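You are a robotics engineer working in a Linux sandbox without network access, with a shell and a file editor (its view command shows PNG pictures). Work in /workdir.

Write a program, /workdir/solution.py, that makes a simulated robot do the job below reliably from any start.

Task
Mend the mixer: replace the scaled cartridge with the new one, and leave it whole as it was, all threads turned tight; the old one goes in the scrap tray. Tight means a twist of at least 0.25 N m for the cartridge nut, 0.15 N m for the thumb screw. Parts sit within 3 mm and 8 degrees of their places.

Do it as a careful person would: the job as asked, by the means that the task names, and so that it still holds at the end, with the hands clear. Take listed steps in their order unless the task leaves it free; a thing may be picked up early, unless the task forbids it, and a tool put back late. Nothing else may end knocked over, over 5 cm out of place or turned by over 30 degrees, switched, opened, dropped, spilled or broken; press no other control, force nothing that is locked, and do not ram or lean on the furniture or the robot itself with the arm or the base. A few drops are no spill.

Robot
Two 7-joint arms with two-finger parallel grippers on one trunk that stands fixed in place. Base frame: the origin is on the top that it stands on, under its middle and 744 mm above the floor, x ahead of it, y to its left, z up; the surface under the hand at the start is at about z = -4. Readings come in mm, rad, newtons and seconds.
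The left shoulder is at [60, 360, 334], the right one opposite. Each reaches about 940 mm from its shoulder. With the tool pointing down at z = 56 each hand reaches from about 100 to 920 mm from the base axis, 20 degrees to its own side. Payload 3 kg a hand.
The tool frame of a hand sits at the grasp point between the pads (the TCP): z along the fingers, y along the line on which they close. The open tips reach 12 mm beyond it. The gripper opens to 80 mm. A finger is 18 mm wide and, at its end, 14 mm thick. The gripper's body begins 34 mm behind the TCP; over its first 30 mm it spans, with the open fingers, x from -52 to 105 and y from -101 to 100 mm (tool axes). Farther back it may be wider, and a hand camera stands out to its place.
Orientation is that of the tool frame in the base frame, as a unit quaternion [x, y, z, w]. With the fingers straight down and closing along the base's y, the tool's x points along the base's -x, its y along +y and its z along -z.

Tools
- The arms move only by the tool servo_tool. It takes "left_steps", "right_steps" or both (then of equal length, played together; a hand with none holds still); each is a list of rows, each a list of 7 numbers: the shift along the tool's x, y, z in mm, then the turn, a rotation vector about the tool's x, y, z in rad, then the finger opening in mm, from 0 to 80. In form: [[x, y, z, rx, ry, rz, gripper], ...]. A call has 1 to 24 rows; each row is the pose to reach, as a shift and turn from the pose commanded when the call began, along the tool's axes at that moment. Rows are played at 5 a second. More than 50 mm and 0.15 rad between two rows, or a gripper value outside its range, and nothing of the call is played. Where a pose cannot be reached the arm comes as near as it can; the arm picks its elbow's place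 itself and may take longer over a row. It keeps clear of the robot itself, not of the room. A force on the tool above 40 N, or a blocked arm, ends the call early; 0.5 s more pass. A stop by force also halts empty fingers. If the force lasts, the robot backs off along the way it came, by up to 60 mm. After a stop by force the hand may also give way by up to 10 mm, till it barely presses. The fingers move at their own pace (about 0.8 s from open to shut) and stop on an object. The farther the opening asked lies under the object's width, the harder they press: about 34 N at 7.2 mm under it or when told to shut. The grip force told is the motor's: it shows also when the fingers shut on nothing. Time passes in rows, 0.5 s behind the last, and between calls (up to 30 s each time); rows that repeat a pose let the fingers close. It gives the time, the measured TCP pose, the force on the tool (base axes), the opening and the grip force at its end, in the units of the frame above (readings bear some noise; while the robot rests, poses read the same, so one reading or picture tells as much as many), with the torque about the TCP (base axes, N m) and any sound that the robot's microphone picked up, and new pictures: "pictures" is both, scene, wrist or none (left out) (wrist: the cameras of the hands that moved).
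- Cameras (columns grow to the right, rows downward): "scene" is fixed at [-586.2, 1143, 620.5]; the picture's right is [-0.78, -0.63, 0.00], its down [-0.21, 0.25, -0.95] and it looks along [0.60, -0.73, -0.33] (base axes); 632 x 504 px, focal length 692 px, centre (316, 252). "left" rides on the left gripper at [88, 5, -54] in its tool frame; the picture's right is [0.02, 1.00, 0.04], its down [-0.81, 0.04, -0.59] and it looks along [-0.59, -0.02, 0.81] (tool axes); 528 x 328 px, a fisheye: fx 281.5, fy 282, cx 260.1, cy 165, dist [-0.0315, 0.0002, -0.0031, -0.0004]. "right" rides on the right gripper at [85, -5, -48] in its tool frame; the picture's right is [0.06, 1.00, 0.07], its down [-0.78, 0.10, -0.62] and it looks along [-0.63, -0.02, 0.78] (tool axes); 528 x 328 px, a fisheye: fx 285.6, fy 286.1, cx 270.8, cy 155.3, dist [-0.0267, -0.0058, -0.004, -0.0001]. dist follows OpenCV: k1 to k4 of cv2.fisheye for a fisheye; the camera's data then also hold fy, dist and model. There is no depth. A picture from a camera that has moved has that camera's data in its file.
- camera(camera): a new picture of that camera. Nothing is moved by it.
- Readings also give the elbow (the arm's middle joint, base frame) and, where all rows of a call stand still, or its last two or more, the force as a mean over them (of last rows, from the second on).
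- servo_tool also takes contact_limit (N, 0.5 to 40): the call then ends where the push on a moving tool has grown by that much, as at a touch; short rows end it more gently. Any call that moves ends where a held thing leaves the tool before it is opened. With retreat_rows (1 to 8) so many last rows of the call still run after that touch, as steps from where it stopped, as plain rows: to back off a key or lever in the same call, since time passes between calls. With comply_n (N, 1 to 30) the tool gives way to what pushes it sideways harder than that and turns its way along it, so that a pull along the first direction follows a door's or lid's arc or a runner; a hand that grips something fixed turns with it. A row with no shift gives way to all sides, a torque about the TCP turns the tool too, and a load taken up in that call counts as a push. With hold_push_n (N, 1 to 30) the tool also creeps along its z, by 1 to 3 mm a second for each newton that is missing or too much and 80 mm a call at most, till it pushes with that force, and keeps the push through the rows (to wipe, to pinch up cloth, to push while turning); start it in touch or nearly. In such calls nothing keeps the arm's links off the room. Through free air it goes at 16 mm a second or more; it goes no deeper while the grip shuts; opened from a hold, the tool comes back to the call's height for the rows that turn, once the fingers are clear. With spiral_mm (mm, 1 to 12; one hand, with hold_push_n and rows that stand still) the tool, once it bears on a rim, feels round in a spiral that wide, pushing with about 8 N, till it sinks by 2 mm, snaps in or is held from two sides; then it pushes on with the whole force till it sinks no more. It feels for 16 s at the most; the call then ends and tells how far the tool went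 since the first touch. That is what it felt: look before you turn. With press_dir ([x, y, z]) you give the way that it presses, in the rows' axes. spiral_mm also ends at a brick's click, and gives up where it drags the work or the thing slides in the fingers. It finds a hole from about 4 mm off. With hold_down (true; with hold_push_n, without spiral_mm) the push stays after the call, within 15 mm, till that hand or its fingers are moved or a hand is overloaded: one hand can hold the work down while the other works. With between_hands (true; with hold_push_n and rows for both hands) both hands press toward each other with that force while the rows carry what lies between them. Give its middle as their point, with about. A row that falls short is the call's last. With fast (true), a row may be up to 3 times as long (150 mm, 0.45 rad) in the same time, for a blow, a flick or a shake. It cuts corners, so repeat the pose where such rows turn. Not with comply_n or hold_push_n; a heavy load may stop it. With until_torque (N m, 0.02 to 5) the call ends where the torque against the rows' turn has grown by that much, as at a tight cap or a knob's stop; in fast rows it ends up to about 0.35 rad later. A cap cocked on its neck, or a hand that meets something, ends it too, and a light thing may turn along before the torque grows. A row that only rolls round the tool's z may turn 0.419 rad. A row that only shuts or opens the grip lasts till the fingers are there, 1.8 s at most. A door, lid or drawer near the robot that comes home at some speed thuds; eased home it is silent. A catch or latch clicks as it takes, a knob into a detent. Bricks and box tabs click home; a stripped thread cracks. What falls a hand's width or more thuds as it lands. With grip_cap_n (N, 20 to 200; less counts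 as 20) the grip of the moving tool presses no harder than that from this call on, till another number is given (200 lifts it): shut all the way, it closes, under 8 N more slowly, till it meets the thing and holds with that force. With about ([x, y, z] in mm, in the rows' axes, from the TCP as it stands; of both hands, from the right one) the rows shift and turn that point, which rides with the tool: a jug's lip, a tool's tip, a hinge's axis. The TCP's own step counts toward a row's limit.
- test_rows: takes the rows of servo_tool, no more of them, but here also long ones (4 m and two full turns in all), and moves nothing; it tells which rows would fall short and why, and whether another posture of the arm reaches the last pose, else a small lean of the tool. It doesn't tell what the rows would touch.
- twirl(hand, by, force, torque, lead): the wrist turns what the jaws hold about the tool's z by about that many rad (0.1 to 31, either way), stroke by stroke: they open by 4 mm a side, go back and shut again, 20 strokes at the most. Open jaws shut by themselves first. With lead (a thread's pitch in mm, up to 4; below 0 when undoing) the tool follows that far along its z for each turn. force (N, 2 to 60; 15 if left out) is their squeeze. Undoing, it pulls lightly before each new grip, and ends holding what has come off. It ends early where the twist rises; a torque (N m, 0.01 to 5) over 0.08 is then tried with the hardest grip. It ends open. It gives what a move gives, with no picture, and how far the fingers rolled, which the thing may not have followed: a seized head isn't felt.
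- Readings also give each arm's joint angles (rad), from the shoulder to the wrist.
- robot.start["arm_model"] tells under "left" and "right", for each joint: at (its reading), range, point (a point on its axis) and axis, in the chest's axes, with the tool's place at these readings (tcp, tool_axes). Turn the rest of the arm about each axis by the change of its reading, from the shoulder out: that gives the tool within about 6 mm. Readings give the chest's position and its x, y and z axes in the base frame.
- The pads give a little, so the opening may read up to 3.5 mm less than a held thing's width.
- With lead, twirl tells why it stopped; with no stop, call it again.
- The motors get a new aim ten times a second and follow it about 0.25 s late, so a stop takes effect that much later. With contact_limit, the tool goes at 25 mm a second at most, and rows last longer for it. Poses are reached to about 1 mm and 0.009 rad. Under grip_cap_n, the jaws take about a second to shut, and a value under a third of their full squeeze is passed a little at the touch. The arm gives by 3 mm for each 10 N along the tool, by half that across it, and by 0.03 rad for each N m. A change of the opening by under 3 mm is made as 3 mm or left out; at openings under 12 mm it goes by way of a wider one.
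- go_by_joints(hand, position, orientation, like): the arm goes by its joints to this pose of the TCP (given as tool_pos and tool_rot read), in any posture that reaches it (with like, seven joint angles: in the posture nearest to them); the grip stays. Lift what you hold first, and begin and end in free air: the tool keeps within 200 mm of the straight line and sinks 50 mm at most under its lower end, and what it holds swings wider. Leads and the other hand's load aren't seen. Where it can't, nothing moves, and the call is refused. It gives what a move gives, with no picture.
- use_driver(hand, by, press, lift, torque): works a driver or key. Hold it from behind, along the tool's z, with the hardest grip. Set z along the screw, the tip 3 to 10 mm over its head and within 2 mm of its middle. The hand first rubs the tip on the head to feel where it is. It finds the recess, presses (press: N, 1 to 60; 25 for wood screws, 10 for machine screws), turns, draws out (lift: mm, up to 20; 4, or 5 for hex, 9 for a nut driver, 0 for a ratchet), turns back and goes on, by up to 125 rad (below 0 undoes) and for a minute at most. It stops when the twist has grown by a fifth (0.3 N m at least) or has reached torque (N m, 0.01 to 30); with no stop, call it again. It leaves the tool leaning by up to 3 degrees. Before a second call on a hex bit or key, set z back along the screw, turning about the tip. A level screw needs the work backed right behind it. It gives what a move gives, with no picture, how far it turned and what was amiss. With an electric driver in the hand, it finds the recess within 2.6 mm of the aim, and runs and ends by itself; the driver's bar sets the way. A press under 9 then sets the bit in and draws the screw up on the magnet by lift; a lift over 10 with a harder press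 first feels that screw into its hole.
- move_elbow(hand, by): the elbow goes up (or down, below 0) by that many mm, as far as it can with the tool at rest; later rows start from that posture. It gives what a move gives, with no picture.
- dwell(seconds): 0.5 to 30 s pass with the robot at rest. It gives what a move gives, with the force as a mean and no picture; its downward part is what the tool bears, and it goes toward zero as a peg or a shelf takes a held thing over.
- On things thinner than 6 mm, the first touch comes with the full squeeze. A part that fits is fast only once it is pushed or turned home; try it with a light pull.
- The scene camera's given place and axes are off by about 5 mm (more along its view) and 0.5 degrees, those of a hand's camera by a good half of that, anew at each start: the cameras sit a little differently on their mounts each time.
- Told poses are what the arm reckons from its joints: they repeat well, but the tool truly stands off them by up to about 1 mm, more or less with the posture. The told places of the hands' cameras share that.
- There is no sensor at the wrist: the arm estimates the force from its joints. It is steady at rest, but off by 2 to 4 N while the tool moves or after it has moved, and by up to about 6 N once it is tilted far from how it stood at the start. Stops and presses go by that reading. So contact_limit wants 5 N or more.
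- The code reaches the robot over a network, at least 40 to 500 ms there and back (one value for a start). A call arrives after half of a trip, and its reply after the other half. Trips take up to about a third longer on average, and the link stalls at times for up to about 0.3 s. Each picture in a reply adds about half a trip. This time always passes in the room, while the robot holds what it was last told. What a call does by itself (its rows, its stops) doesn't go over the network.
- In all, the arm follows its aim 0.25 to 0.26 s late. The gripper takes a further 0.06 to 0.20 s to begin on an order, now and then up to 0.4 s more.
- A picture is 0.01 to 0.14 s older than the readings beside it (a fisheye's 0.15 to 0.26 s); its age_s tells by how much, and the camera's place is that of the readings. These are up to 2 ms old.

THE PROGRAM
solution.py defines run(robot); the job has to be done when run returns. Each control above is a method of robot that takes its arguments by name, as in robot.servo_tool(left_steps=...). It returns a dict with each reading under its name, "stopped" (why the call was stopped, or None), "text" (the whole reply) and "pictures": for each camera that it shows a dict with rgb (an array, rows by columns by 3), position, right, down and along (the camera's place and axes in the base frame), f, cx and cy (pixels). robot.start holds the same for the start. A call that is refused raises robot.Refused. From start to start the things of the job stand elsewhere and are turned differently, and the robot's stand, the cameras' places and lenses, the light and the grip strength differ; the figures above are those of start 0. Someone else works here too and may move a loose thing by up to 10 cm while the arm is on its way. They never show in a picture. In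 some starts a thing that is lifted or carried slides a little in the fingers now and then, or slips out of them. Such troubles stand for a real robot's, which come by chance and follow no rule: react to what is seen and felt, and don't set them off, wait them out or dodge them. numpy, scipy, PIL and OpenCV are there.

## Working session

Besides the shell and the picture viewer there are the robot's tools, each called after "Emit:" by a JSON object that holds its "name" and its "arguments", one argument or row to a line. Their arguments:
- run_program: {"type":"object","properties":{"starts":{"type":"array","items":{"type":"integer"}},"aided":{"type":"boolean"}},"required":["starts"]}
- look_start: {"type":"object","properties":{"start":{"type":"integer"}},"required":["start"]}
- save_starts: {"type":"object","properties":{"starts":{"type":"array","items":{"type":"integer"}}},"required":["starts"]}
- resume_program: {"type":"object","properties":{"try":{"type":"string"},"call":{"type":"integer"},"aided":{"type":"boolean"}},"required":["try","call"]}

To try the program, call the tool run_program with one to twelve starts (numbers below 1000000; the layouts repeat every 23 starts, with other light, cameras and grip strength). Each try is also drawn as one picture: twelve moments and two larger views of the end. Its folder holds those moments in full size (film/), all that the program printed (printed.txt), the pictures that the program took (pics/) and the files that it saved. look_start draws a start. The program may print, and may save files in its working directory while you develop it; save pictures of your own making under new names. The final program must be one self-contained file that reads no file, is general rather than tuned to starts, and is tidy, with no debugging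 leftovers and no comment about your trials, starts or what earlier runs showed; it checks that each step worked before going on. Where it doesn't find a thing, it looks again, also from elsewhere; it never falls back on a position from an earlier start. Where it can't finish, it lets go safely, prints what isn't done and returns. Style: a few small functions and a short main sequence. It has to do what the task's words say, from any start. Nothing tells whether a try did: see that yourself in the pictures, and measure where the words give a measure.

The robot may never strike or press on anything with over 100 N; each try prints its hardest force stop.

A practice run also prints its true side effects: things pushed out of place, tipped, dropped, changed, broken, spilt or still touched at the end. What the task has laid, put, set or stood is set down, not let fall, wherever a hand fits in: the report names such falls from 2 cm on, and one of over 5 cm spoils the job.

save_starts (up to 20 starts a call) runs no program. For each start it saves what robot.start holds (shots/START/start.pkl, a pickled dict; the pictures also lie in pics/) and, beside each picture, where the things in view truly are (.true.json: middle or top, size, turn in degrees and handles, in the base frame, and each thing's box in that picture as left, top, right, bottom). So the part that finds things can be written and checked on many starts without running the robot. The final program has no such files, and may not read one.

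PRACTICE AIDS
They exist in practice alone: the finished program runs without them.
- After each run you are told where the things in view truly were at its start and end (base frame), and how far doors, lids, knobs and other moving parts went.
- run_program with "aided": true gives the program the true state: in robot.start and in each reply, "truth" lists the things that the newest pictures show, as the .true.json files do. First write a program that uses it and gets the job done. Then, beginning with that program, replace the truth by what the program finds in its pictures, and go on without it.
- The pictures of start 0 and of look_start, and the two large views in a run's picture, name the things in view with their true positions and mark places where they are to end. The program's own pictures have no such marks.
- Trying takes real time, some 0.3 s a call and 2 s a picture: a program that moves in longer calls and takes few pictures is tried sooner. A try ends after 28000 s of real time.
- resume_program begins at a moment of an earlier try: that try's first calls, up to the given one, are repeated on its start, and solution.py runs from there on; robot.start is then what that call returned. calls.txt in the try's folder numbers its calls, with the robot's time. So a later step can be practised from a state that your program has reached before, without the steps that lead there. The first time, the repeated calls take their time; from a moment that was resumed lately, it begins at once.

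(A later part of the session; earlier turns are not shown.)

```bash
cd /workdir && cat dev/main.py
```

```text
"""Mend the mixer: strip it, scrap the scaled cartridge, fit the new one and build it up again.

The right hand does the work. A pose is (x, y, z, yaw, lean): the yaw is about the vertical, the
lean about the line on which the fingers close. Lengths are in mm.
"""
import re
from dataclasses import dataclass, replace

import cv2
import numpy as np
from scipy import ndimage, signal
from scipy.spatial.transform import Rotation

TIP = 12.0                          # from the TCP to the fingertips
HUB = np.array([300.0, 20.0])       # a place before the robot where the hand can turn freely
RIGHT_BASE, LEFT_BASE = np.array([60.0, -360.0]), np.array([60.0, 360.0])
YAWS = np.arange(-0.8, 4.5, 0.2)    # what the wrist can turn through
LEANS = 0, -0.35, 0.45, -0.6, 0.7, -0.85
WORK_YAW = 2.0                      # keeps the hand's body and camera off the left arm
LOOK_LEAN = 0.5                     # brings what is under the camera into its view
SURVEY = [((400, 170, 470), 2.8), ((400, 0, 470), np.pi / 2), ((200, -30, 470), 0.0), ((200, 170, 470), 0.0)]
BODY = np.array([(x, y, z) for z in (-34, -100, -200) for x in np.linspace(-52, 105, 9)
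                 for y in np.linspace(-101, 101, 11) if abs(y) < 45 or (x < 50 and z > -200)])
FINGER = np.array([(x, y, z) for x in (-9, 0, 9) for y, z in ((0, TIP), (14, TIP), (16, -8), (35, -28))])

LIGHT, RED, YELLOW, BLUE = (1 / 3, 1 / 3, 1 / 3), (1, -1, 0), (0.5, 0.5, -1), (-1, 0, 1)


@dataclass(frozen=True)
class Part:
    """A part at the mixer's nominal size; heights are over the table, with the part fitted."""
    name: str
    foot: float
    top: float
    tips: float         # how far down the fingertips reach to grip it
    width: float        # between the fingers
    core: float         # opening at which the fingertips bear on its top
    area: float         # that it covers on the table
    tint: tuple         # the colour in which it stands out
    on: tuple           # radii at which it shows that colour from above
    off: tuple          # radii at which it does not
    pitch: float = 0.0
    tight: float = 0.0


SCREW = Part("thumb screw", 141.5, 168.3, 158.3, 21, 0, 400, LIGHT, (0, 4, 7), (15,), 0.8, 0.15)
HANDLE = Part("handle", 134.5, 154.5, 136.5, 41, 28, 2800, LIGHT, (0, 4, 8), (16,))
SHROUD = Part("shroud", 110, 134.3, 116.7, 46.5, 24, 1900, LIGHT, (14,), (8,))
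RING = Part("limiter ring", 121, 130, 122.2, 32, 22, 850, RED, (14,), (5, 22))
NUT = Part("cartridge nut", 102, 121, 113, 37, 28, 1200, YELLOW, (15,), (3, 25), 1.5, 0.25)
OLD = Part("scaled cartridge", 63.5, 149.5, 114, 22.5, 0, 2000, RED, (10.5,), (20,))
NEW = Part("new cartridge", 63.5, 149.5, 131, 9, 0, 2000, BLUE, (10.5,), (3.5, 22))
BARREL = replace(OLD, tips=70.5, width=34.5)     # a cartridge's body, taken as it lies
PARTS = HANDLE, SHROUD, RING, NUT, OLD, NEW
RIM, SPOUT, THREAD_TURNS = 110.0, (55.0, 85.0), 3.6
NECK = 57.0             # from a cartridge's foot to where it is taken when it lies


class Trouble(Exception):
    """A step did not work."""


def wrap(angle, period=2 * np.pi):
    return (angle + period / 2) % period - period / 2


def heading(angle):
    return np.array([np.cos(angle), np.sin(angle)])


def turn(vector):
    return Rotation.from_rotvec(vector).as_matrix()


def tool_axes(yaw, lean=0.0):
    return turn([0, 0, yaw]) @ np.diag([-1.0, 1.0, -1.0]) @ turn([0, lean, 0])


def raised(pose, by):
    return pose + np.array([0, 0, by, 0, 0])


def backed(pose, height):
    """The pose drawn back up to a height, about along the fingers."""
    along = tool_axes(pose[3], np.clip(pose[4], -0.6, 0.6))[:, 2]
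    return pose + np.array([*along * max(height - pose[2], 0) / along[2], 0, 0])


class Hand:
    """Moves the right hand and keeps track of the pose that it was last told."""

    def __init__(self, robot):
        self.robot, self.reply = robot, robot.start
        self.grip = min(80.0, float(self.read("opening")))
        self.held = 0.0         # the width of what it grips
        self.travel = 235.0     # a height at which the hand and its load clear the work
        self.resync()

    def read(self, name):
        return np.array(self.reply["right_" + name], float)

    @property
    def pos(self):
        return self.read("tool_pos")

    @property
    def axes(self):
        return Rotation.from_quat(self.read("tool_rot")).as_matrix()

    def resync(self):
        self.aim, self.aim_axes = self.pos, self.axes
        near = 1.0 - self.read("joint angles")[6]
        yaw = near + wrap(np.arctan2(-self.axes[0, 1], self.axes[1, 1]) - near)
        along = tool_axes(yaw).T @ self.axes[:, 2]
        self.pose = np.array([*self.pos, yaw, np.arctan2(along[0], along[2])])

    def path(self, route, step=45.0):
        poses = [self.pose]
        for goal in route:
            gap = goal - poses[-1]
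            count = int(max(np.linalg.norm(gap[:3]) / step, np.linalg.norm(gap[3:]) / 0.125)) + 1
            poses += list(np.linspace(poses[-1], goal, count + 1))
        return poses[2:]

    def rows(self, poses):
        rows = [np.zeros(7)]
        for pose in poses:
            spin = Rotation.from_matrix(self.aim_axes.T @ tool_axes(*pose[3:])).as_rotvec()
            if np.linalg.norm(spin - rows[-1][3:6]) > np.pi:
                spin *= 1 - 2 * np.pi / np.linalg.norm(spin)
            rows.append([*self.aim_axes.T @ (pose[:3] - self.aim), *spin, self.grip])
        return np.array(rows[1:]).tolist()

    def play(self, rows, **limits):
        """Play rows; tell whether one of the limits stopped them."""
        self.reply = self.robot.servo_tool(right_steps=rows, **limits)
        why = self.reply["stopped"] or ("a pose is out of reach" if "out of reach" in self.reply["text"] else "")
        if self.read("opening") < self.held - 3:
            why = "the held thing left the tool"
        if why:
            self.resync()
            if not limits or re.search("left the tool|out of reach", why):
                raise Trouble(why)
        else:
            self.aim = self.aim + self.aim_axes @ rows[-1][:3]
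            self.aim_axes = self.aim_axes @ turn(rows[-1][3:6])
        return bool(why)

    def move(self, *route, step=45.0, **limits):
        """Go through the poses or until a touch; after a move in free air, the measured pose trims the aim."""
        poses = self.path(route, step)
        while poses:
            now, poses = poses[:24], poses[24:]
            if self.play(self.rows(now), **limits):
                return
            self.pose = now[-1]
            if limits and self.pos[2] > self.pose[2] + 1.5:
                return self.rise(self.pos[2] - self.pose[2])
        if step > 10:
            slant = Rotation.from_matrix(self.axes @ self.aim_axes.T).as_rotvec()
            self.aim, self.aim_axes = self.aim + 0.3 * (self.pos - self.aim), turn(0.3 * slant) @ self.aim_axes

    def rise(self, by):
        self.move(raised(self.pose, by), step=8)

    def lower(self, pose, force=8.0):
        """Come down on a pose until something bears the hand; tell how far over the pose that is."""
        for _ in range(4):
            before = self.pos[2]
            self.move(raised(pose, -6 - 0.3 * force), step=min(2, 45 / force), contact_limit=force)
            if self.pos[2] < pose[2] + 1.5 or self.pos[2] > before - 1:
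                break
        return self.pos[2] - pose[2]

    def roll(self, yaw, pace=0.41, **limits):
        by = self.pose[3] - yaw
        count = min(int(abs(by) / pace) + 1, 24)
        if not self.play([[0, 0, 0, 0, 0, by * (k + 1) / count, self.grip] for k in range(count)], **limits):
            self.pose = np.array([*self.pose[:3], yaw, self.pose[4]])

    def jaws(self, opening, squeeze=200):
        self.grip, self.held = min(float(opening), 80.0), 0.0
        for _ in range(3):
            if not self.play([[0, 0, 0, 0, 0, 0, self.grip]] * 2, grip_cap_n=squeeze):
                break
        return float(self.read("opening"))

    def reachable(self, poses):
        """How many of the poses the arm reaches one after the other."""
        short = re.search(r"short: row (\d+)", self.robot.test_rows(right_steps=self.rows(poses))["text"])
        return int(short.group(1)) - 1 if short else len(poses)

    def roll_range(self, pose):
        """The lowest and the highest yaw that the hand reaches at a pose and a little over and under it."""
        ends = []
        for way in (-1, 1):
            yaws = WORK_YAW + way * np.linspace(0, 2.2, 16)
            count = min(self.reachable([np.array([*raised(pose, by)[:3], yaw, 0]) for yaw in yaws]) for by in (-4, 9))
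            ends.append(yaws[max(count - 2, 0)])
        return ends

    def routes(self, goal):
        """Ways to a pose over the work, the plainest first. A load is first drawn straight up."""
        if not self.held and np.linalg.norm(goal[:2] - self.pose[:2]) < 8 and abs(goal[4] - self.pose[4]) < 0.05:
            return [[raised(pose, max(goal[2], self.pose[2]) - pose[2]) for pose in (self.pose, goal)]]
        up = 35 if self.pose[2] < 90 else max(self.travel - self.pose[2], 0)
        draw = [raised(self.pose, min(by, up)) for by in (2, 6, 12, 22, 38, up)] if self.held else [self.pose]
        high, low = ([backed(pose, self.travel - less) for pose in (draw[-1], goal)] for less in (0, 22))
        detour = [high[0], *(np.array([*HUB, *pose[2:]]) for pose in high), high[1]]
        return [draw + high, draw + detour] if self.held else [high, detour, low]

    def plan(self, poses, over, margins):
        """The first pose that is within reach with the widest of the margins, and a route to a point over it."""
        for margin in margins:
            for pose in np.array(poses, float):
                spare = [pose + [*margin * heading(k * np.pi / 2), -6, 0.05 * (-1) ** k, 0] for k in range(4)]
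                for route in self.routes(raised(pose, over)):
                    path = self.path([*route, raised(pose, over)])
                    trial = path[::-(len(path) // 20 + 1)][::-1] + spare
                    missed = len(trial) - self.reachable(trial)
                    if not missed:
                        return pose, route
                    if missed <= len(spare):
                        break
        return None

    def approach(self, poses, over=0.0, margins=(20, 1)):
        """Travel to a point over the first pose that is well within reach; give that pose."""
        if abs(self.read("joint angles")[2]) > 0.6 and not self.held:
            self.reply = self.robot.move_elbow(hand="right", by=200)
        pose, route = self.plan(poses, over, margins) or (None, None)
        if not route:
            raise Trouble("no way to reach it")
        self.move(*route, raised(pose, over), step=32 if self.held else 45)
        return pose


def project(picture, points):
    """Fisheye pixels of points in the base frame."""
    ray = (points - picture["position"]) @ np.array([picture[k] for k in ("right", "down", "along")]).T
    aside = np.linalg.norm(ray[..., :2], axis=-1, keepdims=True) + 1e-9
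    angle = np.arctan2(aside, ray[..., 2:])
    angle = angle * np.polyval([*picture["dist"][::-1], 1.0], angle ** 2)
    return ray[..., :2] / aside * angle * [picture["f"], picture["fy"]] + [picture["cx"], picture["cy"]]


def sample(picture, xy, z):
    """Log colours on a grid of places at height z, and where the picture shows them."""
    pixels = project(picture, np.insert(xy, 2, z, -1)).astype(np.float32)
    colour = cv2.remap(picture["log"], pixels, None, cv2.INTER_LINEAR, borderMode=cv2.BORDER_REPLICATE)
    return colour, np.all((pixels > [30, 1]) & (pixels < picture["limits"]), -1)


class Map:
    """A picture laid out on a level square; rows run along x, columns along y."""

    def __init__(self, picture, centre, z, half, step):
        ticks = np.arange(-round(half / step), round(half / step) + 1) * float(step)
        self.step, self.z, self.eye = step, z, picture["position"]
        self.xy = np.stack(np.meshgrid(centre[0] + ticks, centre[1] + ticks, indexing="ij"), -1)
        self.colour, self.shown = sample(picture, self.xy, z)

    def away(self, place):
        return np.hypot(self.xy[:, :1, 0] - place[0], self.xy[:1, :, 1] - place[1])

    def behind(self, place, radius, z):
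        """The cells that a level disc at height z hides."""
        gain = (self.eye[2] - self.z) / (self.eye[2] - z)
        return self.away(self.eye[:2] + gain * (place - self.eye[:2])) < gain * radius

    def circles(self, radii):
        n = int(max(radii) / self.step) + 1
        radius = np.hypot(*np.mgrid[-n:n + 1, -n:n + 1])
        return np.uint8(np.any([abs(radius - r / self.step) <= 0.5 for r in radii], 0))

    def slopes(self, blur):
        smooth = cv2.GaussianBlur(self.colour, (0, 0), blur / self.step)
        return np.dstack(np.gradient(smooth, self.step, axis=(0, 1)))

    def depth(self, mask):
        """Distance of each cell from the nearest one outside the mask."""
        return ndimage.distance_transform_edt(mask) * self.step

    def peak(self, score):
        best = np.argmax(score)
        return float(score.flat[best]), self.xy.reshape(-1, 2)[best]


def best(matches):
    """The place of the match with the highest score."""
    return max(matches, key=lambda match: match[0])[1]


def round_contrast(view, part, scale):
    """By what contrast each place looks like the middle of the part's top."""
    tint = view.colour @ np.float32(part.tint)
    contrast = (cv2.erode(tint, view.circles(np.multiply(part.on, scale)))
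                - cv2.dilate(tint, view.circles(np.multiply(part.off, scale))))
    return contrast * (view.depth(np.pad(view.shown[1:-1, 1:-1], 1)) > max(part.on + part.off))


def middle(picture, place, z, radius):
    """The point near a place about which the edges within the radius are symmetric."""
    view = Map(picture, place, z, radius + 2, 0.25)
    edges = view.slopes(0.5) * np.clip(radius + 1 - view.away(place), 0, 1)[..., None]
    mirrored = -signal.fftconvolve(edges, edges, mode="same", axes=(0, 1)).sum(-1)
    return (place + view.peak(mirrored * (view.away(place) < 8))[1]) / 2


def bar_angle(picture, place, z, length, half_width):
    """The direction of a bar that runs through a place, from its two mirrored edges."""
    along, across = np.meshgrid(np.linspace(*length, 20), np.linspace(*half_width, 12), indexing="ij")

    def edge(angle, side):
        xy = place + along[..., None] * heading(angle) + side * across[..., None] * heading(angle + np.pi / 2)
        colour, shown = sample(picture, xy, z)
        return (np.diff(colour, axis=1) * shown[:, 1:, None]).mean(0)

    return max(np.radians(np.arange(0, 360, 0.5)), key=lambda a: (edge(a, 1) * edge(a, -1)).sum())


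class Bench:
    """Looks for things and keeps what is known of the table."""

    def __init__(self, hand):
        self.hand = hand
        self.mount_error = np.zeros(3)
        self.mount = hand.axes.T @ (self.picture()["position"] - hand.pos)
< truncated lines 330-468 >
...2((hand[:, :2] - self.floor.xy[0, 0]) / self.floor.step).clip(0, len(self.bare) - 1)
            clutter = np.mean(~self.bare[tuple(cells.T)] & (hand[:, 2] < 300) & (hand[:, 0] > self.axis[0] + 100))
            wrist = np.linalg.norm(pose[:2] - 250 * axes[:2, 2] - HUB)
            strain = 0.1 * abs(pose[3] - WORK_YAW) + abs(pose[4]) + (wrist + pose[2]) / 300
            costs.append(room / gap + 8 * clutter + strain if gap > room else np.inf)
        return [poses[k] for k in np.argsort(costs) if costs[k] < np.inf]

    def free_place(self):
        """A place on the bare table with room for the hand, near the mixer."""
        floor = self.floor
        keep_off = [(RIGHT_BASE, 240), (LEFT_BASE, 280), (self.tray, 90), (self.axis, 110)]
        apart = np.min([floor.away(place) - radius for place, radius, *_ in self.obstacles() + keep_off], 0)
        room = np.minimum(floor.depth(self.bare | (floor.away(self.tray) < 130)), 140) + 2 * np.minimum(apart, 80)
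        return floor.peak(room - 0.1 * floor.away(self.axis))[1]


class Job:
    """The steps of the repair. Each can be begun again after trouble."""

    def __init__(self, robot):
        self.hand = Hand(robot)
        self.bench = Bench(self.hand)
        self.hang = None        # while a part is carried: how far its foot is under the TCP

    def at_mixer(self, height, yaw=WORK_YAW, lean=0.0):
        """The pose on the mixer's axis with the fingertips at a nominal height."""
        return np.array([*self.bench.axis, self.bench.level(height) + TIP, yaw, lean])

    def seat(self, part):
        """The pose that holds a loose part on the mixer: on the stem's flats, or beside the lever."""
        yaw = {HANDLE: self.bench.lever - 0.5, NEW: self.bench.lever - np.pi / 2}.get(part, WORK_YAW)
        return raised(self.at_mixer(part.tips, yaw), THREAD_TURNS * part.pitch)

    def release(self, by=16):
        self.hand.jaws(self.hand.read("opening") + by)
        self.hang, self.hand.travel = None, self.bench.level(SCREW.top) + 42

    def shut_on(self, width, squeeze=200):
        self.hand.held = self.hand.jaws(0, squeeze)
        if abs(self.hand.held - width * self.bench.scale) > 3:
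            raise Trouble("the fingers did not find the part")

    def straddle(self, poses, width):
        """Bring the open fingers down round a part, at the first of the poses that can be reached."""
        self.hand.jaws(width * self.bench.scale + 20)
        pose = self.hand.approach(poses, 35)
        for _ in range(2):
            if self.hand.pos[2] > pose[2] + 2:
                self.hand.move(pose, step=4, contact_limit=10)
        if self.hand.pos[2] > pose[2] + 10:
            raise Trouble("the fingers met something")

    def grip(self, part, poses):
        bench = self.bench
        self.straddle(poses, part.width)
        self.shut_on(part.width, 28 if part in (SHROUD, RING) else 200)
        self.hang = (part.tips - part.foot) * bench.scale + TIP
        self.hand.travel = bench.level(RIM + 6 if part in (OLD, NEW) else OLD.top) + self.hang + 16

    def set_down(self, part, place=None, lean=None):
        """Stand the carried part at a place, or else at a free one."""
        hand, bench = self.hand, self.bench
        bench.places.pop(part, None)
        place = bench.free_place() if place is None else place
        poses = [[*place, bench.table + self.hang, yaw, hand.pose[4] if lean is None else lean]
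                 for yaw in ([self.seat(part)[3]] if part is HANDLE else YAWS)]
        if not -7 < hand.lower(hand.approach(bench.ranked(poses, part.width), 25)) < 18:
            raise Trouble("it does not come to rest where it should")
        bench.places[part] = place
        self.release()
        hand.rise(50)

    def touch(self, pose, over):
        """The height of what lies under the shut fingertips, within some way of a pose."""
        self.hand.approach([pose], over)
        self.hand.jaws(0)
        self.hand.lower(raised(pose, -over))
        height = self.hand.pos[2] - TIP
        self.hand.rise(20)
        if height < pose[2] - TIP - over:
            raise Trouble("there is nothing to touch")
        return height

    def feel(self, part, force=8.0):
        """Press on the part's place with the fingertips; tell how far too high it stands."""
        pose = self.hand.approach([self.at_mixer(part.top)], 30)
        self.hand.jaws(part.core * self.bench.scale)
        high = self.hand.lower(pose, force)
        self.hand.move(raised(pose, 30))
        return high

    def see_screw(self):
        sight = self.bench.find(SCREW, self.bench.axis, self.bench.level(SCREW.top))
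        if not sight:
            raise Trouble("the mixer is not in sight")
        return sight

    def measure(self, part):
        """Find the mixer by its screw; feel the table, the mixer's size and its axis, and true the camera."""
        hand, bench = self.hand, self.bench
        bench.survey()
        bench.table = self.touch(np.array([*bench.free_place(), bench.table + TIP, WORK_YAW, 0]), 20)
        bench.axis = self.see_screw()[0]
        bench.scale = (self.touch(self.at_mixer(part.top), 25) - bench.table) / part.top
        hand.travel = bench.level(part.top) + 42
        seen, picture = self.see_screw()
        bench.lever = bench.lever_angle(picture, seen, bench.level(HANDLE.top))
        self.straddle([self.at_mixer(part.tips)], part.width)
        for side in (-1, 1, -1, 1):
            hand.roll(WORK_YAW + side * 0.7)
            hand.move(self.at_mixer(part.tips, hand.pose[3]))
            self.shut_on(part.width)
            across = hand.axes[:2, 1]
            bench.axis = bench.axis + across * ((hand.pos[:2] - bench.axis) @ across)
            self.release()
        hand.roll(WORK_YAW)
        error = picture["hand"].T @ [*bench.axis - seen, 0]
        bench.mount_error += error
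        for picture in bench.pictures:
            picture["position"] += picture["hand"] @ error

    def strokes(self, part, way):
        """Grip a threaded part anew for each stroke, out (way 1) or in (-1); give the yaw to turn to."""
        hand, turns, home = self.hand, 0.0, self.at_mixer(part.tips)
        self.straddle([raised(home, 3)], part.width)
        begin, end = hand.roll_range(home)[::way]
        while turns < 2.5 * THREAD_TURNS and begin != end:
            out = min(turns, THREAD_TURNS) if way > 0 else max(THREAD_TURNS - turns, 0)
            hand.move([*raised(home, out * part.pitch)[:3], hand.pose[3], 0], step=20)
            hand.roll(begin)
            self.shut_on(part.width)
            yield end
            turns += max(abs(hand.pose[3] - begin) / (2 * np.pi), 0.2)
        raise Trouble("the thread does not come to its end")

    def unscrew(self, part):
        """Turn a part out until it follows a light pull, and leave it standing on its thread."""
        hand = self.hand
        for yaw in self.strokes(part, 1):
            hand.roll(yaw)
            before = hand.pos[2]
            hand.rise(4)
            free = hand.pos[2] > before + 2
            hand.rise(-4)
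            self.release(12)
            if free:
                return hand.roll(WORK_YAW)

    def tighten(self, part):
        """Turn a part in until the twist that the fingers hold against it shows that it is tight."""
        hand, firm = self.hand, 0
        for yaw in self.strokes(part, -1):
            hand.rise(-2)
            hand.roll(yaw + 0.25, pace=0.2, until_torque=part.tight + 0.12)
            hand.roll(hand.pose[3] - 0.15, pace=0.03)
            twist = hand.read("wrist_torque")[2]
            self.release(12)
            firm += twist - hand.read("wrist_torque")[2] > 1.15 * part.tight
            if firm == 2:
                break
        hand.roll(WORK_YAW)
        if abs(self.feel(part)) > 2:
            raise Trouble("it is tight short of its place")

    def take_off(self, part):
        """Lift a part off the mixer and stand it on the table."""
        if part not in self.bench.places:
            self.grip(part, [self.seat(part)])
            self.set_down(part)

    def stand_up(self, part):
        """Stand a lying cartridge up by its neck; where that cannot be done, lay it in the open."""
        bench, way = self.bench, self.bench.find_lying(part)

        def grips(width, *ways):
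            return bench.ranked([[*bench.places[part], bench.level(19), WORK_YAW + wrap(way + about - WORK_YAW), lean]
                                 for about, lean in ways], width)

        if self.hand.plan(poses := grips(OLD.width, (0, 0.8), (np.pi, -0.42)), 35, [20]):
            self.grip(OLD, poses)
            self.hang = NECK * bench.scale
            return self.set_down(part, lean=self.hand.pose[4] - np.pi / 2 * np.cos(self.hand.pose[3] - way))
        bench.places[part] = bench.places[part] - (NECK - 22) * bench.scale * heading(way)
        self.grip(BARREL, grips(BARREL.width, *((about, lean) for about in (0, np.pi) for lean in LEANS)))
        self.set_down(part)

    def fetch(self, part, lean=0.0):
        """Find a part on the table and lift it upright; from a cramped place it is first moved into the open."""
        bench = self.bench
        top = bench.level(part.top - part.foot)
        for _ in range(5):
            sight = bench.find(part, bench.places[part], top + 12 * (part is HANDLE))
            if not sight:
                bench.search(part)
                sight = bench.find(part, bench.places[part], top + 12 * (part is HANDLE))
            if not sight and part in (OLD, NEW):
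                self.stand_up(part)
                continue
            if sight:
                (place, picture), yaws = sight, YAWS
                bench.places[part] = place
                if part is HANDLE:
                    yaws = [1.8 + wrap(bench.lever_angle(picture, place, top) - 0.5 - 1.8)]
                if part is NEW:
                    flats = bar_angle(picture, place, top, (-5, 5), np.array([3.3, 6.3]) * bench.scale)
                    yaws = wrap(flats, np.pi) + np.array([0, np.pi])
                poses = [[*place, bench.level(part.tips - part.foot) + TIP, yaw, lean] for yaw in yaws]
                if plan := self.hand.plan(bench.ranked(poses, part.width), 35, [20]):
                    return self.grip(part, plan[:1])
            hold = OLD if part is NEW else part
            z = bench.level(max(hold.tips - hold.foot, 4)) + TIP
            poses = [[*bench.places[part], z, yaw, tilt] for yaw in YAWS for tilt in LEANS]
            self.grip(hold, bench.ranked(poses, hold.width))
            self.set_down(part)
        raise Trouble("it cannot be taken up")

    def scrap(self, part):
        """Draw the old cartridge and stand it in the tray, leaning the hand if the tray asks for it."""
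        bench = self.bench
        for _ in range(3):
            tray = bench.find_tray()
            if part in bench.places and np.linalg.norm(bench.places[part] - tray) < 10:
                return
            lean = np.clip((np.linalg.norm(tray - RIGHT_BASE) - 340) / 110, -0.65, 0)
            if part in bench.places:
                self.fetch(part, lean)
            else:
                self.grip(part, bench.ranked([self.at_mixer(part.tips, yaw, lean) for yaw in YAWS], part.width))
            self.set_down(part, tray)
        raise Trouble("it is not in the tray")

    def refit(self, part):
        """Bring a part to the mixer, lower it to its place and press it home."""
        hand, pose = self.hand, self.seat(part)
        if part in self.bench.places:
            self.fetch(part)
            hand.approach([pose], hand.travel - pose[2])
            push = 22 if part is NEW else 10
            if hand.lower(pose, push) > 10:
                hand.play([[0, 0, 0, 0, 0, 0, 0]] * 2, hold_push_n=10, spiral_mm=4)
                hand.resync()
                if hand.lower(np.array([*hand.pose[:2], *pose[2:]]), push) > 10:
                    raise Trouble("it does not go on")
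            self.release()
            del self.bench.places[part]
        high = self.feel(part, 30 if part in (SHROUD, NEW) else 8) - THREAD_TURNS * part.pitch
        if high > 3.5:
            self.grip(part, [raised(pose, high)])
        if abs(high) > 3.5:
            raise Trouble("it is not in its place")

    def recover(self, part):
        """After trouble, set down what the hand carries; else let go, and find out where a lost part went."""
        hand, places = self.hand, self.bench.places
        if self.hang and abs(hand.read("opening") - hand.held) < 3:
            return self.set_down(part)
        fell, place = self.hang, hand.pos[:2]
        self.release(25)
        if fell:
            places.pop(part, None)
            if self.feel(part, 22) < -2.5:
                places[part] = place
                self.bench.search(part)

    def withdraw(self, part):
        """Put down whatever the hand still holds, and lift it clear."""
        hand = self.hand
        if self.hang:
            hand.lower(raised(hand.pose, self.bench.table + self.hang - hand.pose[2]))
        self.release(25)
        hand.move(backed(hand.pose, hand.travel - 22))

    def attempt(self, step, part):
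        """Try a step a few times; tell whether it worked."""
        for action in [step, self.recover] * 4:
            try:
                action(part)
                if action == step:
                    return True
            except (Trouble, self.hand.robot.Refused) as trouble:
                print(f"{action.__name__} {part.name}: {trouble}")
        return False


def park_left_arm(robot):
    """Fold the left arm, swing it out to its side and stretch it there, which frees the room over the mixer."""
    start = -robot.start["left_joint angles"][0]
    stops = [(a, 380, 511, -0.55, 2.15, 1.54) for a in np.linspace(start, 1.85, int(abs(1.85 - start) / 1.2) + 2)]
    for angle, reach, z, shoulder, elbow, wrist in [*stops, (1.85, 603, 577, 0.25, 1.1, 1.79)]:
        robot.go_by_joints(hand="left", position=[*(LEFT_BASE + reach * heading(angle)).tolist(), z],
                           orientation=Rotation.from_matrix(tool_axes(angle - 0.5)).as_quat().tolist(),
                           like=[-float(angle), shoulder, 0, elbow, 0, wrist, -0.5])


def run(robot):
    park_left_arm(robot)
    job = Job(robot)
    steps = [(job.measure, SCREW), (job.unscrew, SCREW), (job.take_off, HANDLE), (job.take_off, SHROUD),
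             (job.take_off, RING), (job.unscrew, NUT), (job.take_off, NUT), (job.scrap, OLD),
             (job.refit, NEW), (job.refit, NUT), (job.tighten, NUT), (job.refit, RING),
             (job.refit, SHROUD), (job.refit, HANDLE), (job.tighten, SCREW), (job.scrap, OLD)]
    while steps and (job.attempt(*steps[0]) or (steps[0] in steps[1:] and OLD in job.bench.places)):
        steps.pop(0)
    if steps:
        job.attempt(job.withdraw, steps[0][1])
        print("Not done:", ", ".join(f"{step.__name__} {part.name}" for step, part in steps))
```

```bash
cd /workdir && cat dev/wrap.py dev/inj.py dev/res.py dev/sum.sh dev/ed.py; ls; ls runs 2>/dev/null | tail -30
```

```text
# ---------------- development wrapper ----------------
import pickle, traceback, base64, zlib
LOG = open('log.txt', 'w'); ST = dict(depth=0, clock=0, n=0, truth={}, tests=0, tag='', calls=0, k=0, texts=[])
RESUME = None; INJECT = None; VERBOSE = False; LAST = 99
def log(*a): _print('%5.0f' % ST['clock'], ' ' * ST['depth'], *a, file=LOG, flush=True)
_print = print
def print(*a): log('PRINT', *a)
def fmt(v):
    if isinstance(v, Part): return v.name
    if isinstance(v, dict): return '{}'
    if isinstance(v, (float, np.floating)): return '%.2f' % v
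    if isinstance(v, np.ndarray) and v.ndim == 1 and len(v) < 8: return '[' + ' '.join('%.1f' % x if abs(x) > 7 else '%.2f' % x for x in v) + ']'
    if isinstance(v, (list, tuple, np.ndarray)): return '(' + ', '.join(fmt(x) for x in v) + ')' if len(v) < 6 and not (len(v) > 1 and isinstance(v[0], list)) else '<%d>' % len(v)
    return str(v)[:60]
class Spy:
    def __init__(s, r): s.r, s.start, s.Refused = r, r.start, r.Refused
    def __getattr__(s, name):
        def call(**k):
            fake = INJECT(k) if INJECT and name == 'servo_tool' else None
            ST['calls'] += 1
            r = getattr(s.r, name)(**k)
            if fake:
                ST['calls'] += 1; r = dict(s.r.servo_tool(right_steps=[[0] * 7] * 2)); r['stopped'] = 'INJECTED: the held thing left the tool'
                ST['calls'] += 1; s.r.servo_tool(right_steps=[[0] * 7])
            ST['clock'] = r.get('clock', ST['clock'])
            if name == 'test_rows':
                ST['tests'] += 1; ST['last_test'] = r['text']
                if VERBOSE: log('test', len(k['right_steps']), fmt(ST['trial']), r['text'][:200].replace('right hand would fall short:', ''))
                return r
            extra = [l[:150] for l in r['text'].split('\n') if not l.startswith(('left', 'right', 'chest', 'clock', 'head ', 'stops so', 'hardest', 'stopped', 'picture')) and l.strip()]
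            if r['stopped'] and 'asked' not in r['stopped']: log('STOP', r['stopped'][:120])
            if extra and name != 'camera': log('NOTE', extra)
            if 'right_elbow' in r and (r['right_elbow'][1] < ST.get('ey', -440) - 5 or (abs(r['right_joint angles'][2]) > ST.get('q3', 1.2) + 0.1)):
                ST['ey'] = min(r['right_elbow'][1], ST.get('ey', -440)); ST['q3'] = max(ST.get('q3', 1.2), abs(r['right_joint angles'][2])); log('ELBOW', r['right_elbow'], r['right_joint angles'])
            if 'right_wrist_torque' in r: ST['tz'] = (ST.get('tz', (0, 0))[1], r['right_wrist_torque'][2])
            if name == 'camera' and 'hand' in ST:
                pic = dict(r['pictures']['right']); pic['truth'] = r.get('truth'); ST['n'] += 1
                ST['truth'] = {t['name']: t for t in pic['truth'] or []}; ST.setdefault('all', {}).update(ST['truth'])
                pic.update(tool_p=ST['hand'].pos, tool_R=ST['hand'].axes, mount_error=ST['job'].bench.mount_error.copy())
                pickle.dump(pic, open('p%03d_%s.pkl' % (ST['n'], ST['tag']), 'wb'))
            return r
        return call
def true(part, key='truth'):
    return next((t for n, t in ST.get(key, {}).items() if part.name in n), None)
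def tell(job, part, what):
    if not ST['aided']: return
    tag, ST['tag'] = ST['tag'], what; job.hand.robot.camera(camera='right'); t = true(part); h = job.hand; ST['tag'] = tag
    if t: log('TRUE', what, part.name, t['centre'], 'yaw', t['yaw'], 'tilt', t['tilt'], t['foot_top_z'], 'rel', fmt(h.axes.T @ (t['centre'] - h.pos)), fmt(h.pose), 'p%d' % ST['n'])
def dump(job, name):
    d = {k: v for k, v in job.bench.__dict__.items() if k != 'hand'}
    d['places'] = {p.name: v for p, v in d['places'].items()}
    if 'pictures' in d: d['pictures'] = [{k: v for k, v in p.items() if k != 'log'} for p in d['pictures']]; d.pop('floor')
    j = {k: ({p.name for p in v} if isinstance(v, set) else v) for k, v in job.__dict__.items() if k not in ('hand', 'bench')}
    pickle.dump(dict(bench=d, job=j, travel=job.hand.travel, calls=ST['calls'], k=ST['k'], n=ST['n']), open(name, 'wb'))
def restore(job, s):
    b = job.bench; b.__dict__.update(s['bench']); job.hand.travel = s['travel']
    P = {p.name: p for p in (SCREW, HANDLE, SHROUD, RING, NUT, OLD, NEW)}
    job.__dict__.update({k: ({P[n] for n in v} if isinstance(v, set) else v) for k, v in s['job'].items()})
    b.places = {P[n]: v for n, v in b.places.items()}
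    for p in b.pictures: p['log'] = np.log(cv2.GaussianBlur(np.float32(p["rgb"]), (0, 0), 0.8) + 8)
    b.floor = Map(b.pictures[0], HUB, -4.0, 500, 4)
def spy(owner, name, after=None, quiet=False, before=None):
    f = owner.get(name) if isinstance(owner, dict) else getattr(owner, name, None)
    if f is None: return
    def g(*a, **k):
        args = ', '.join(fmt(x) for x in a if not isinstance(x, (Hand, Bench, Job)))
        if before: before(*a)
        if not quiet: log(name, args)
        ST['depth'] += 1; n = ST['tests']
        try: out = f(*a, **k)
        except Trouble as e:
            if not getattr(e, 'told', 0): log('TROUBLE in', name, str(e)[:80], fmt(ST['hand'].pose), 'open', ST['hand'].read('opening'), 'call', ST['calls'], ST.get('last_test', '')[28:130] if 'no way' in str(e) else ''); e.told = 1
            raise
        finally: ST['depth'] -= 1
        if out is not None and (name != 'approach' or ST['tests'] - n > 1): log(name if quiet else ' ', '->', fmt(out), 'tests %d' % (ST['tests'] - n) if name == 'approach' else 'p%d' % ST['n'] if 'match' in name else '')
        if after: after(out, *a)
        return out
    g.__name__ = name
    if isinstance(owner, dict): owner[name] = g
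    else: setattr(owner, name, g)
def after_find(out, bench, part, *a):
    t = true(SCREW if part is HANDLE else part)
    if t: log('  TRUE', t['centre'], 'yaw', (true(part) or t)['yaw'], 'tilt', t['tilt'], 'err', fmt(out[0] - t['centre'][:2]) if out else None)
def before_search(bench, part, *a): ST['all'] = {}; ST['tag'] = 'search'; dump(ST['job'], 'search%03d_%s.st' % (ST['n'], part.name.replace(' ', '-')))
def after_search(out, bench, part, *a):
    ST['tag'] = 'again'; log('  FELL found', fmt(bench.places[part]))
    for p in [part] + [SCREW] * (part is HANDLE):
        t = true(p, 'all')
        log('  TRUE FELL', p.name, *([t['centre'], 'yaw', t['yaw'], 'tilt', t['tilt'], t['foot_top_z']] if t else ['unseen']))
def after_measure(out, job, *a):
    b = job.bench; log('MEASURED', fmt(b.axis), 'table %.1f scale %.3f lever %.1f' % (b.table, b.scale, np.degrees(b.lever) - 270), 'mount', fmt(b.mount_error), 'tray', fmt(b.tray))
def after_release(out, job, *a):
    if ST.get('step') == 'tighten': log('twist %.2f yaw %.2f z %.1f grip %.0f' % (ST['tz'][0] - ST['tz'][1], job.hand.pose[3], job.hand.pos[2], ST.get('ff', 0)))
def after_shut(out, job, *a): ST['ff'] = job.hand.read('finger_force')
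_attempt = Job.attempt
def attempt(job, step, part):
    ST['k'] += 1
    if RESUME and ST['k'] < RESUME['k'] or ST['k'] > LAST: return True
    if RESUME and ST['k'] == RESUME['k']: restore(job, RESUME)
    ST.update(step=step.__name__, part=part, tag=part.name.split()[0 if 'cartridge' == part.name.split()[-1] else -1])
    dump(job, 'step%02d.st' % ST['k']); log('STEP', ST['k'], step.__name__, part.name, 'call', ST['calls'])
    ok = _attempt(job, step, part); tell(job, part, 'done')
    return ok
Job.attempt = attempt
spy(Job, 'measure', after_measure, quiet=True); spy(Job, 'fetch', quiet=True); spy(Job, 'feel', quiet=True); spy(Job, 'touch', quiet=True)
for n in ('recover', 'stand_up', 'tip_over', 'relocate'): spy(Job, n)
for n in ('unscrew', 'take_off', 'scrap', 'refit', 'tighten', 'straddle'): spy(Job, n, quiet=True)
spy(Job, 'grip', lambda out, job, *a: tell(job, ST['part'], 'held'), quiet=True)
spy(Job, 'set_down', lambda out, job, part, *a: ST['step'] != 'take_off' and tell(job, part, 'set'), quiet=True)
spy(Job, 'release', after_release, quiet=True); spy(Job, 'shut_on', after_shut, quiet=True)
spy(Bench, 'find', after_find); spy(Bench, 'find_tray', quiet=True); spy(Bench, 'search', after_search, before=before_search); spy(Hand, 'lower', quiet=True); spy(Hand, 'approach', quiet=True)
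spy(Bench, 'find_lying', quiet=True)
for n in ('bar_angle',): spy(globals(), n, quiet=True)
_init, _run, _reach, _park = Job.__init__, run, Hand.reachable, park_left_arm
def init(self, robot): _init(self, robot); ST['hand'], ST['job'] = self.hand, self
def reach(self, poses): ST['trial'] = poses[-1]; return _reach(self, poses)
Job.__init__, Hand.reachable = init, reach
def park_left_arm(robot):
    if not RESUME: _park(robot)
def run(robot):
    ST['aided'] = 'truth' in robot.start or bool(RESUME)
    if RESUME: ST['calls'] = RESUME['calls']
    try: _run(Spy(robot)); log('END')
    except Exception as e: log('CRASH', traceback.format_exc())
    _print('\n' * 1500)

import time
_rng = np.random.default_rng(int(time.time() * 1e6) % 2 ** 31)
P_DROP = {"default": 0.08, "scaled cartridge": 0.5, "new cartridge": 0.4}
def INJECT(k):
    job = ST.get('job')
    if not job or not job.hang or not job.hand.held or 'right_steps' not in k: ST['armed'] = True; return
    rows = k['right_steps']
    if ST.get('armed') and len(k) == 1 and len(rows) > 8:
        ST['armed'] = False
        name = ST['part'].name
        if (ST['k'] in ST.setdefault('dropped', set())) or _rng.random() > P_DROP.get(name, P_DROP['default']): return
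        ST['dropped'].add(ST['k'])
        n = int(_rng.integers(min(12, len(rows) - 3) if "cartridge" == name.split()[-1] else 3, len(rows) - 1))
        k['right_steps'] = rows[:n] + [r[:6] + [job.hand.held + 14] for r in rows[n:n + 3]]
        log('INJECT', name, 'row', n, 'of', len(rows), 'at', fmt(job.hand.aim + job.hand.aim_axes @ rows[n][:3]))
        return True
# usage: res.py RUN STEP [extra files...] -> solution.py ; prints call
import sys,pickle,base64,zlib
raw=open(f'/workdir/runs/{sys.argv[1]}/step{int(sys.argv[2]):02d}.st','rb').read()
s=open('/workdir/dev/main.py').read()+open('/workdir/dev/wrap.py').read()
s+='\nRESUME = pickle.loads(zlib.decompress(base64.b64decode(%r)))\n'%base64.b64encode(zlib.compress(raw))
for f in sys.argv[3:]: s+= open(f).read() if f.endswith('.py') else '\n'+f+'\n'
open('/workdir/solution.py','w').write(s)
print('call',pickle.loads(raw)['calls'])
for d in /workdir/runs/$1_*; do echo "== $(basename $d) $(grep -h MEASURED $d/log.txt | cut -c17-70) last: $(grep STEP $d/log.txt | tail -1 | cut -c8-50) | $(tail -1 $d/log.txt | cut -c1-40)"; grep -hE "TROUBLE|CRASH|Error|FELL|Not done|STOP s|INJECT " $d/log.txt | grep -v "approach the held thing" | cut -c1-${W:-200} | head -${N:-8}; done
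import re
class Ed:
    def __init__(s,f='/workdir/dev/main.py'): s.f=f; s.s=open(f).read()
    def rep(s,a,b):
        assert s.s.count(a)==1,(s.s.count(a),a); s.s=s.s.replace(a,b)
    def fn(s,name,new):
        m=list(re.finditer(r'^( *)def %s\(.*?\n(?=\n+(?:\1\S|\S)|\Z)'%name,s.s,re.S|re.M))
        assert len(m)==1,(name,len(m)); m=m[0]
        new=new.strip('\n')
        s.s=s.s[:m.start()]+(new+'\n' if new else '')+s.s[m.end()+(0 if new else 1):]
    def save(s):
        import ast; ast.parse(s.s); open(s.f,'w').write(s.s); print(len(s.s.split('\n')),'lines')
dev
pics
runs
shots
solution.py
start0
038_start115
039_start115
040_start115
041_start115
042_start115
043_start115
043_start116
043_start119
043_start121
043_start122
043_start124
043_start125
043_start126
043_start128
043_start130
043_start131
043_start136
044_start131
045_start115
045_start116
045_start119
045_start121
045_start122
045_start124
045_start125
045_start126
045_start128
045_start130
045_start131
045_start136
```

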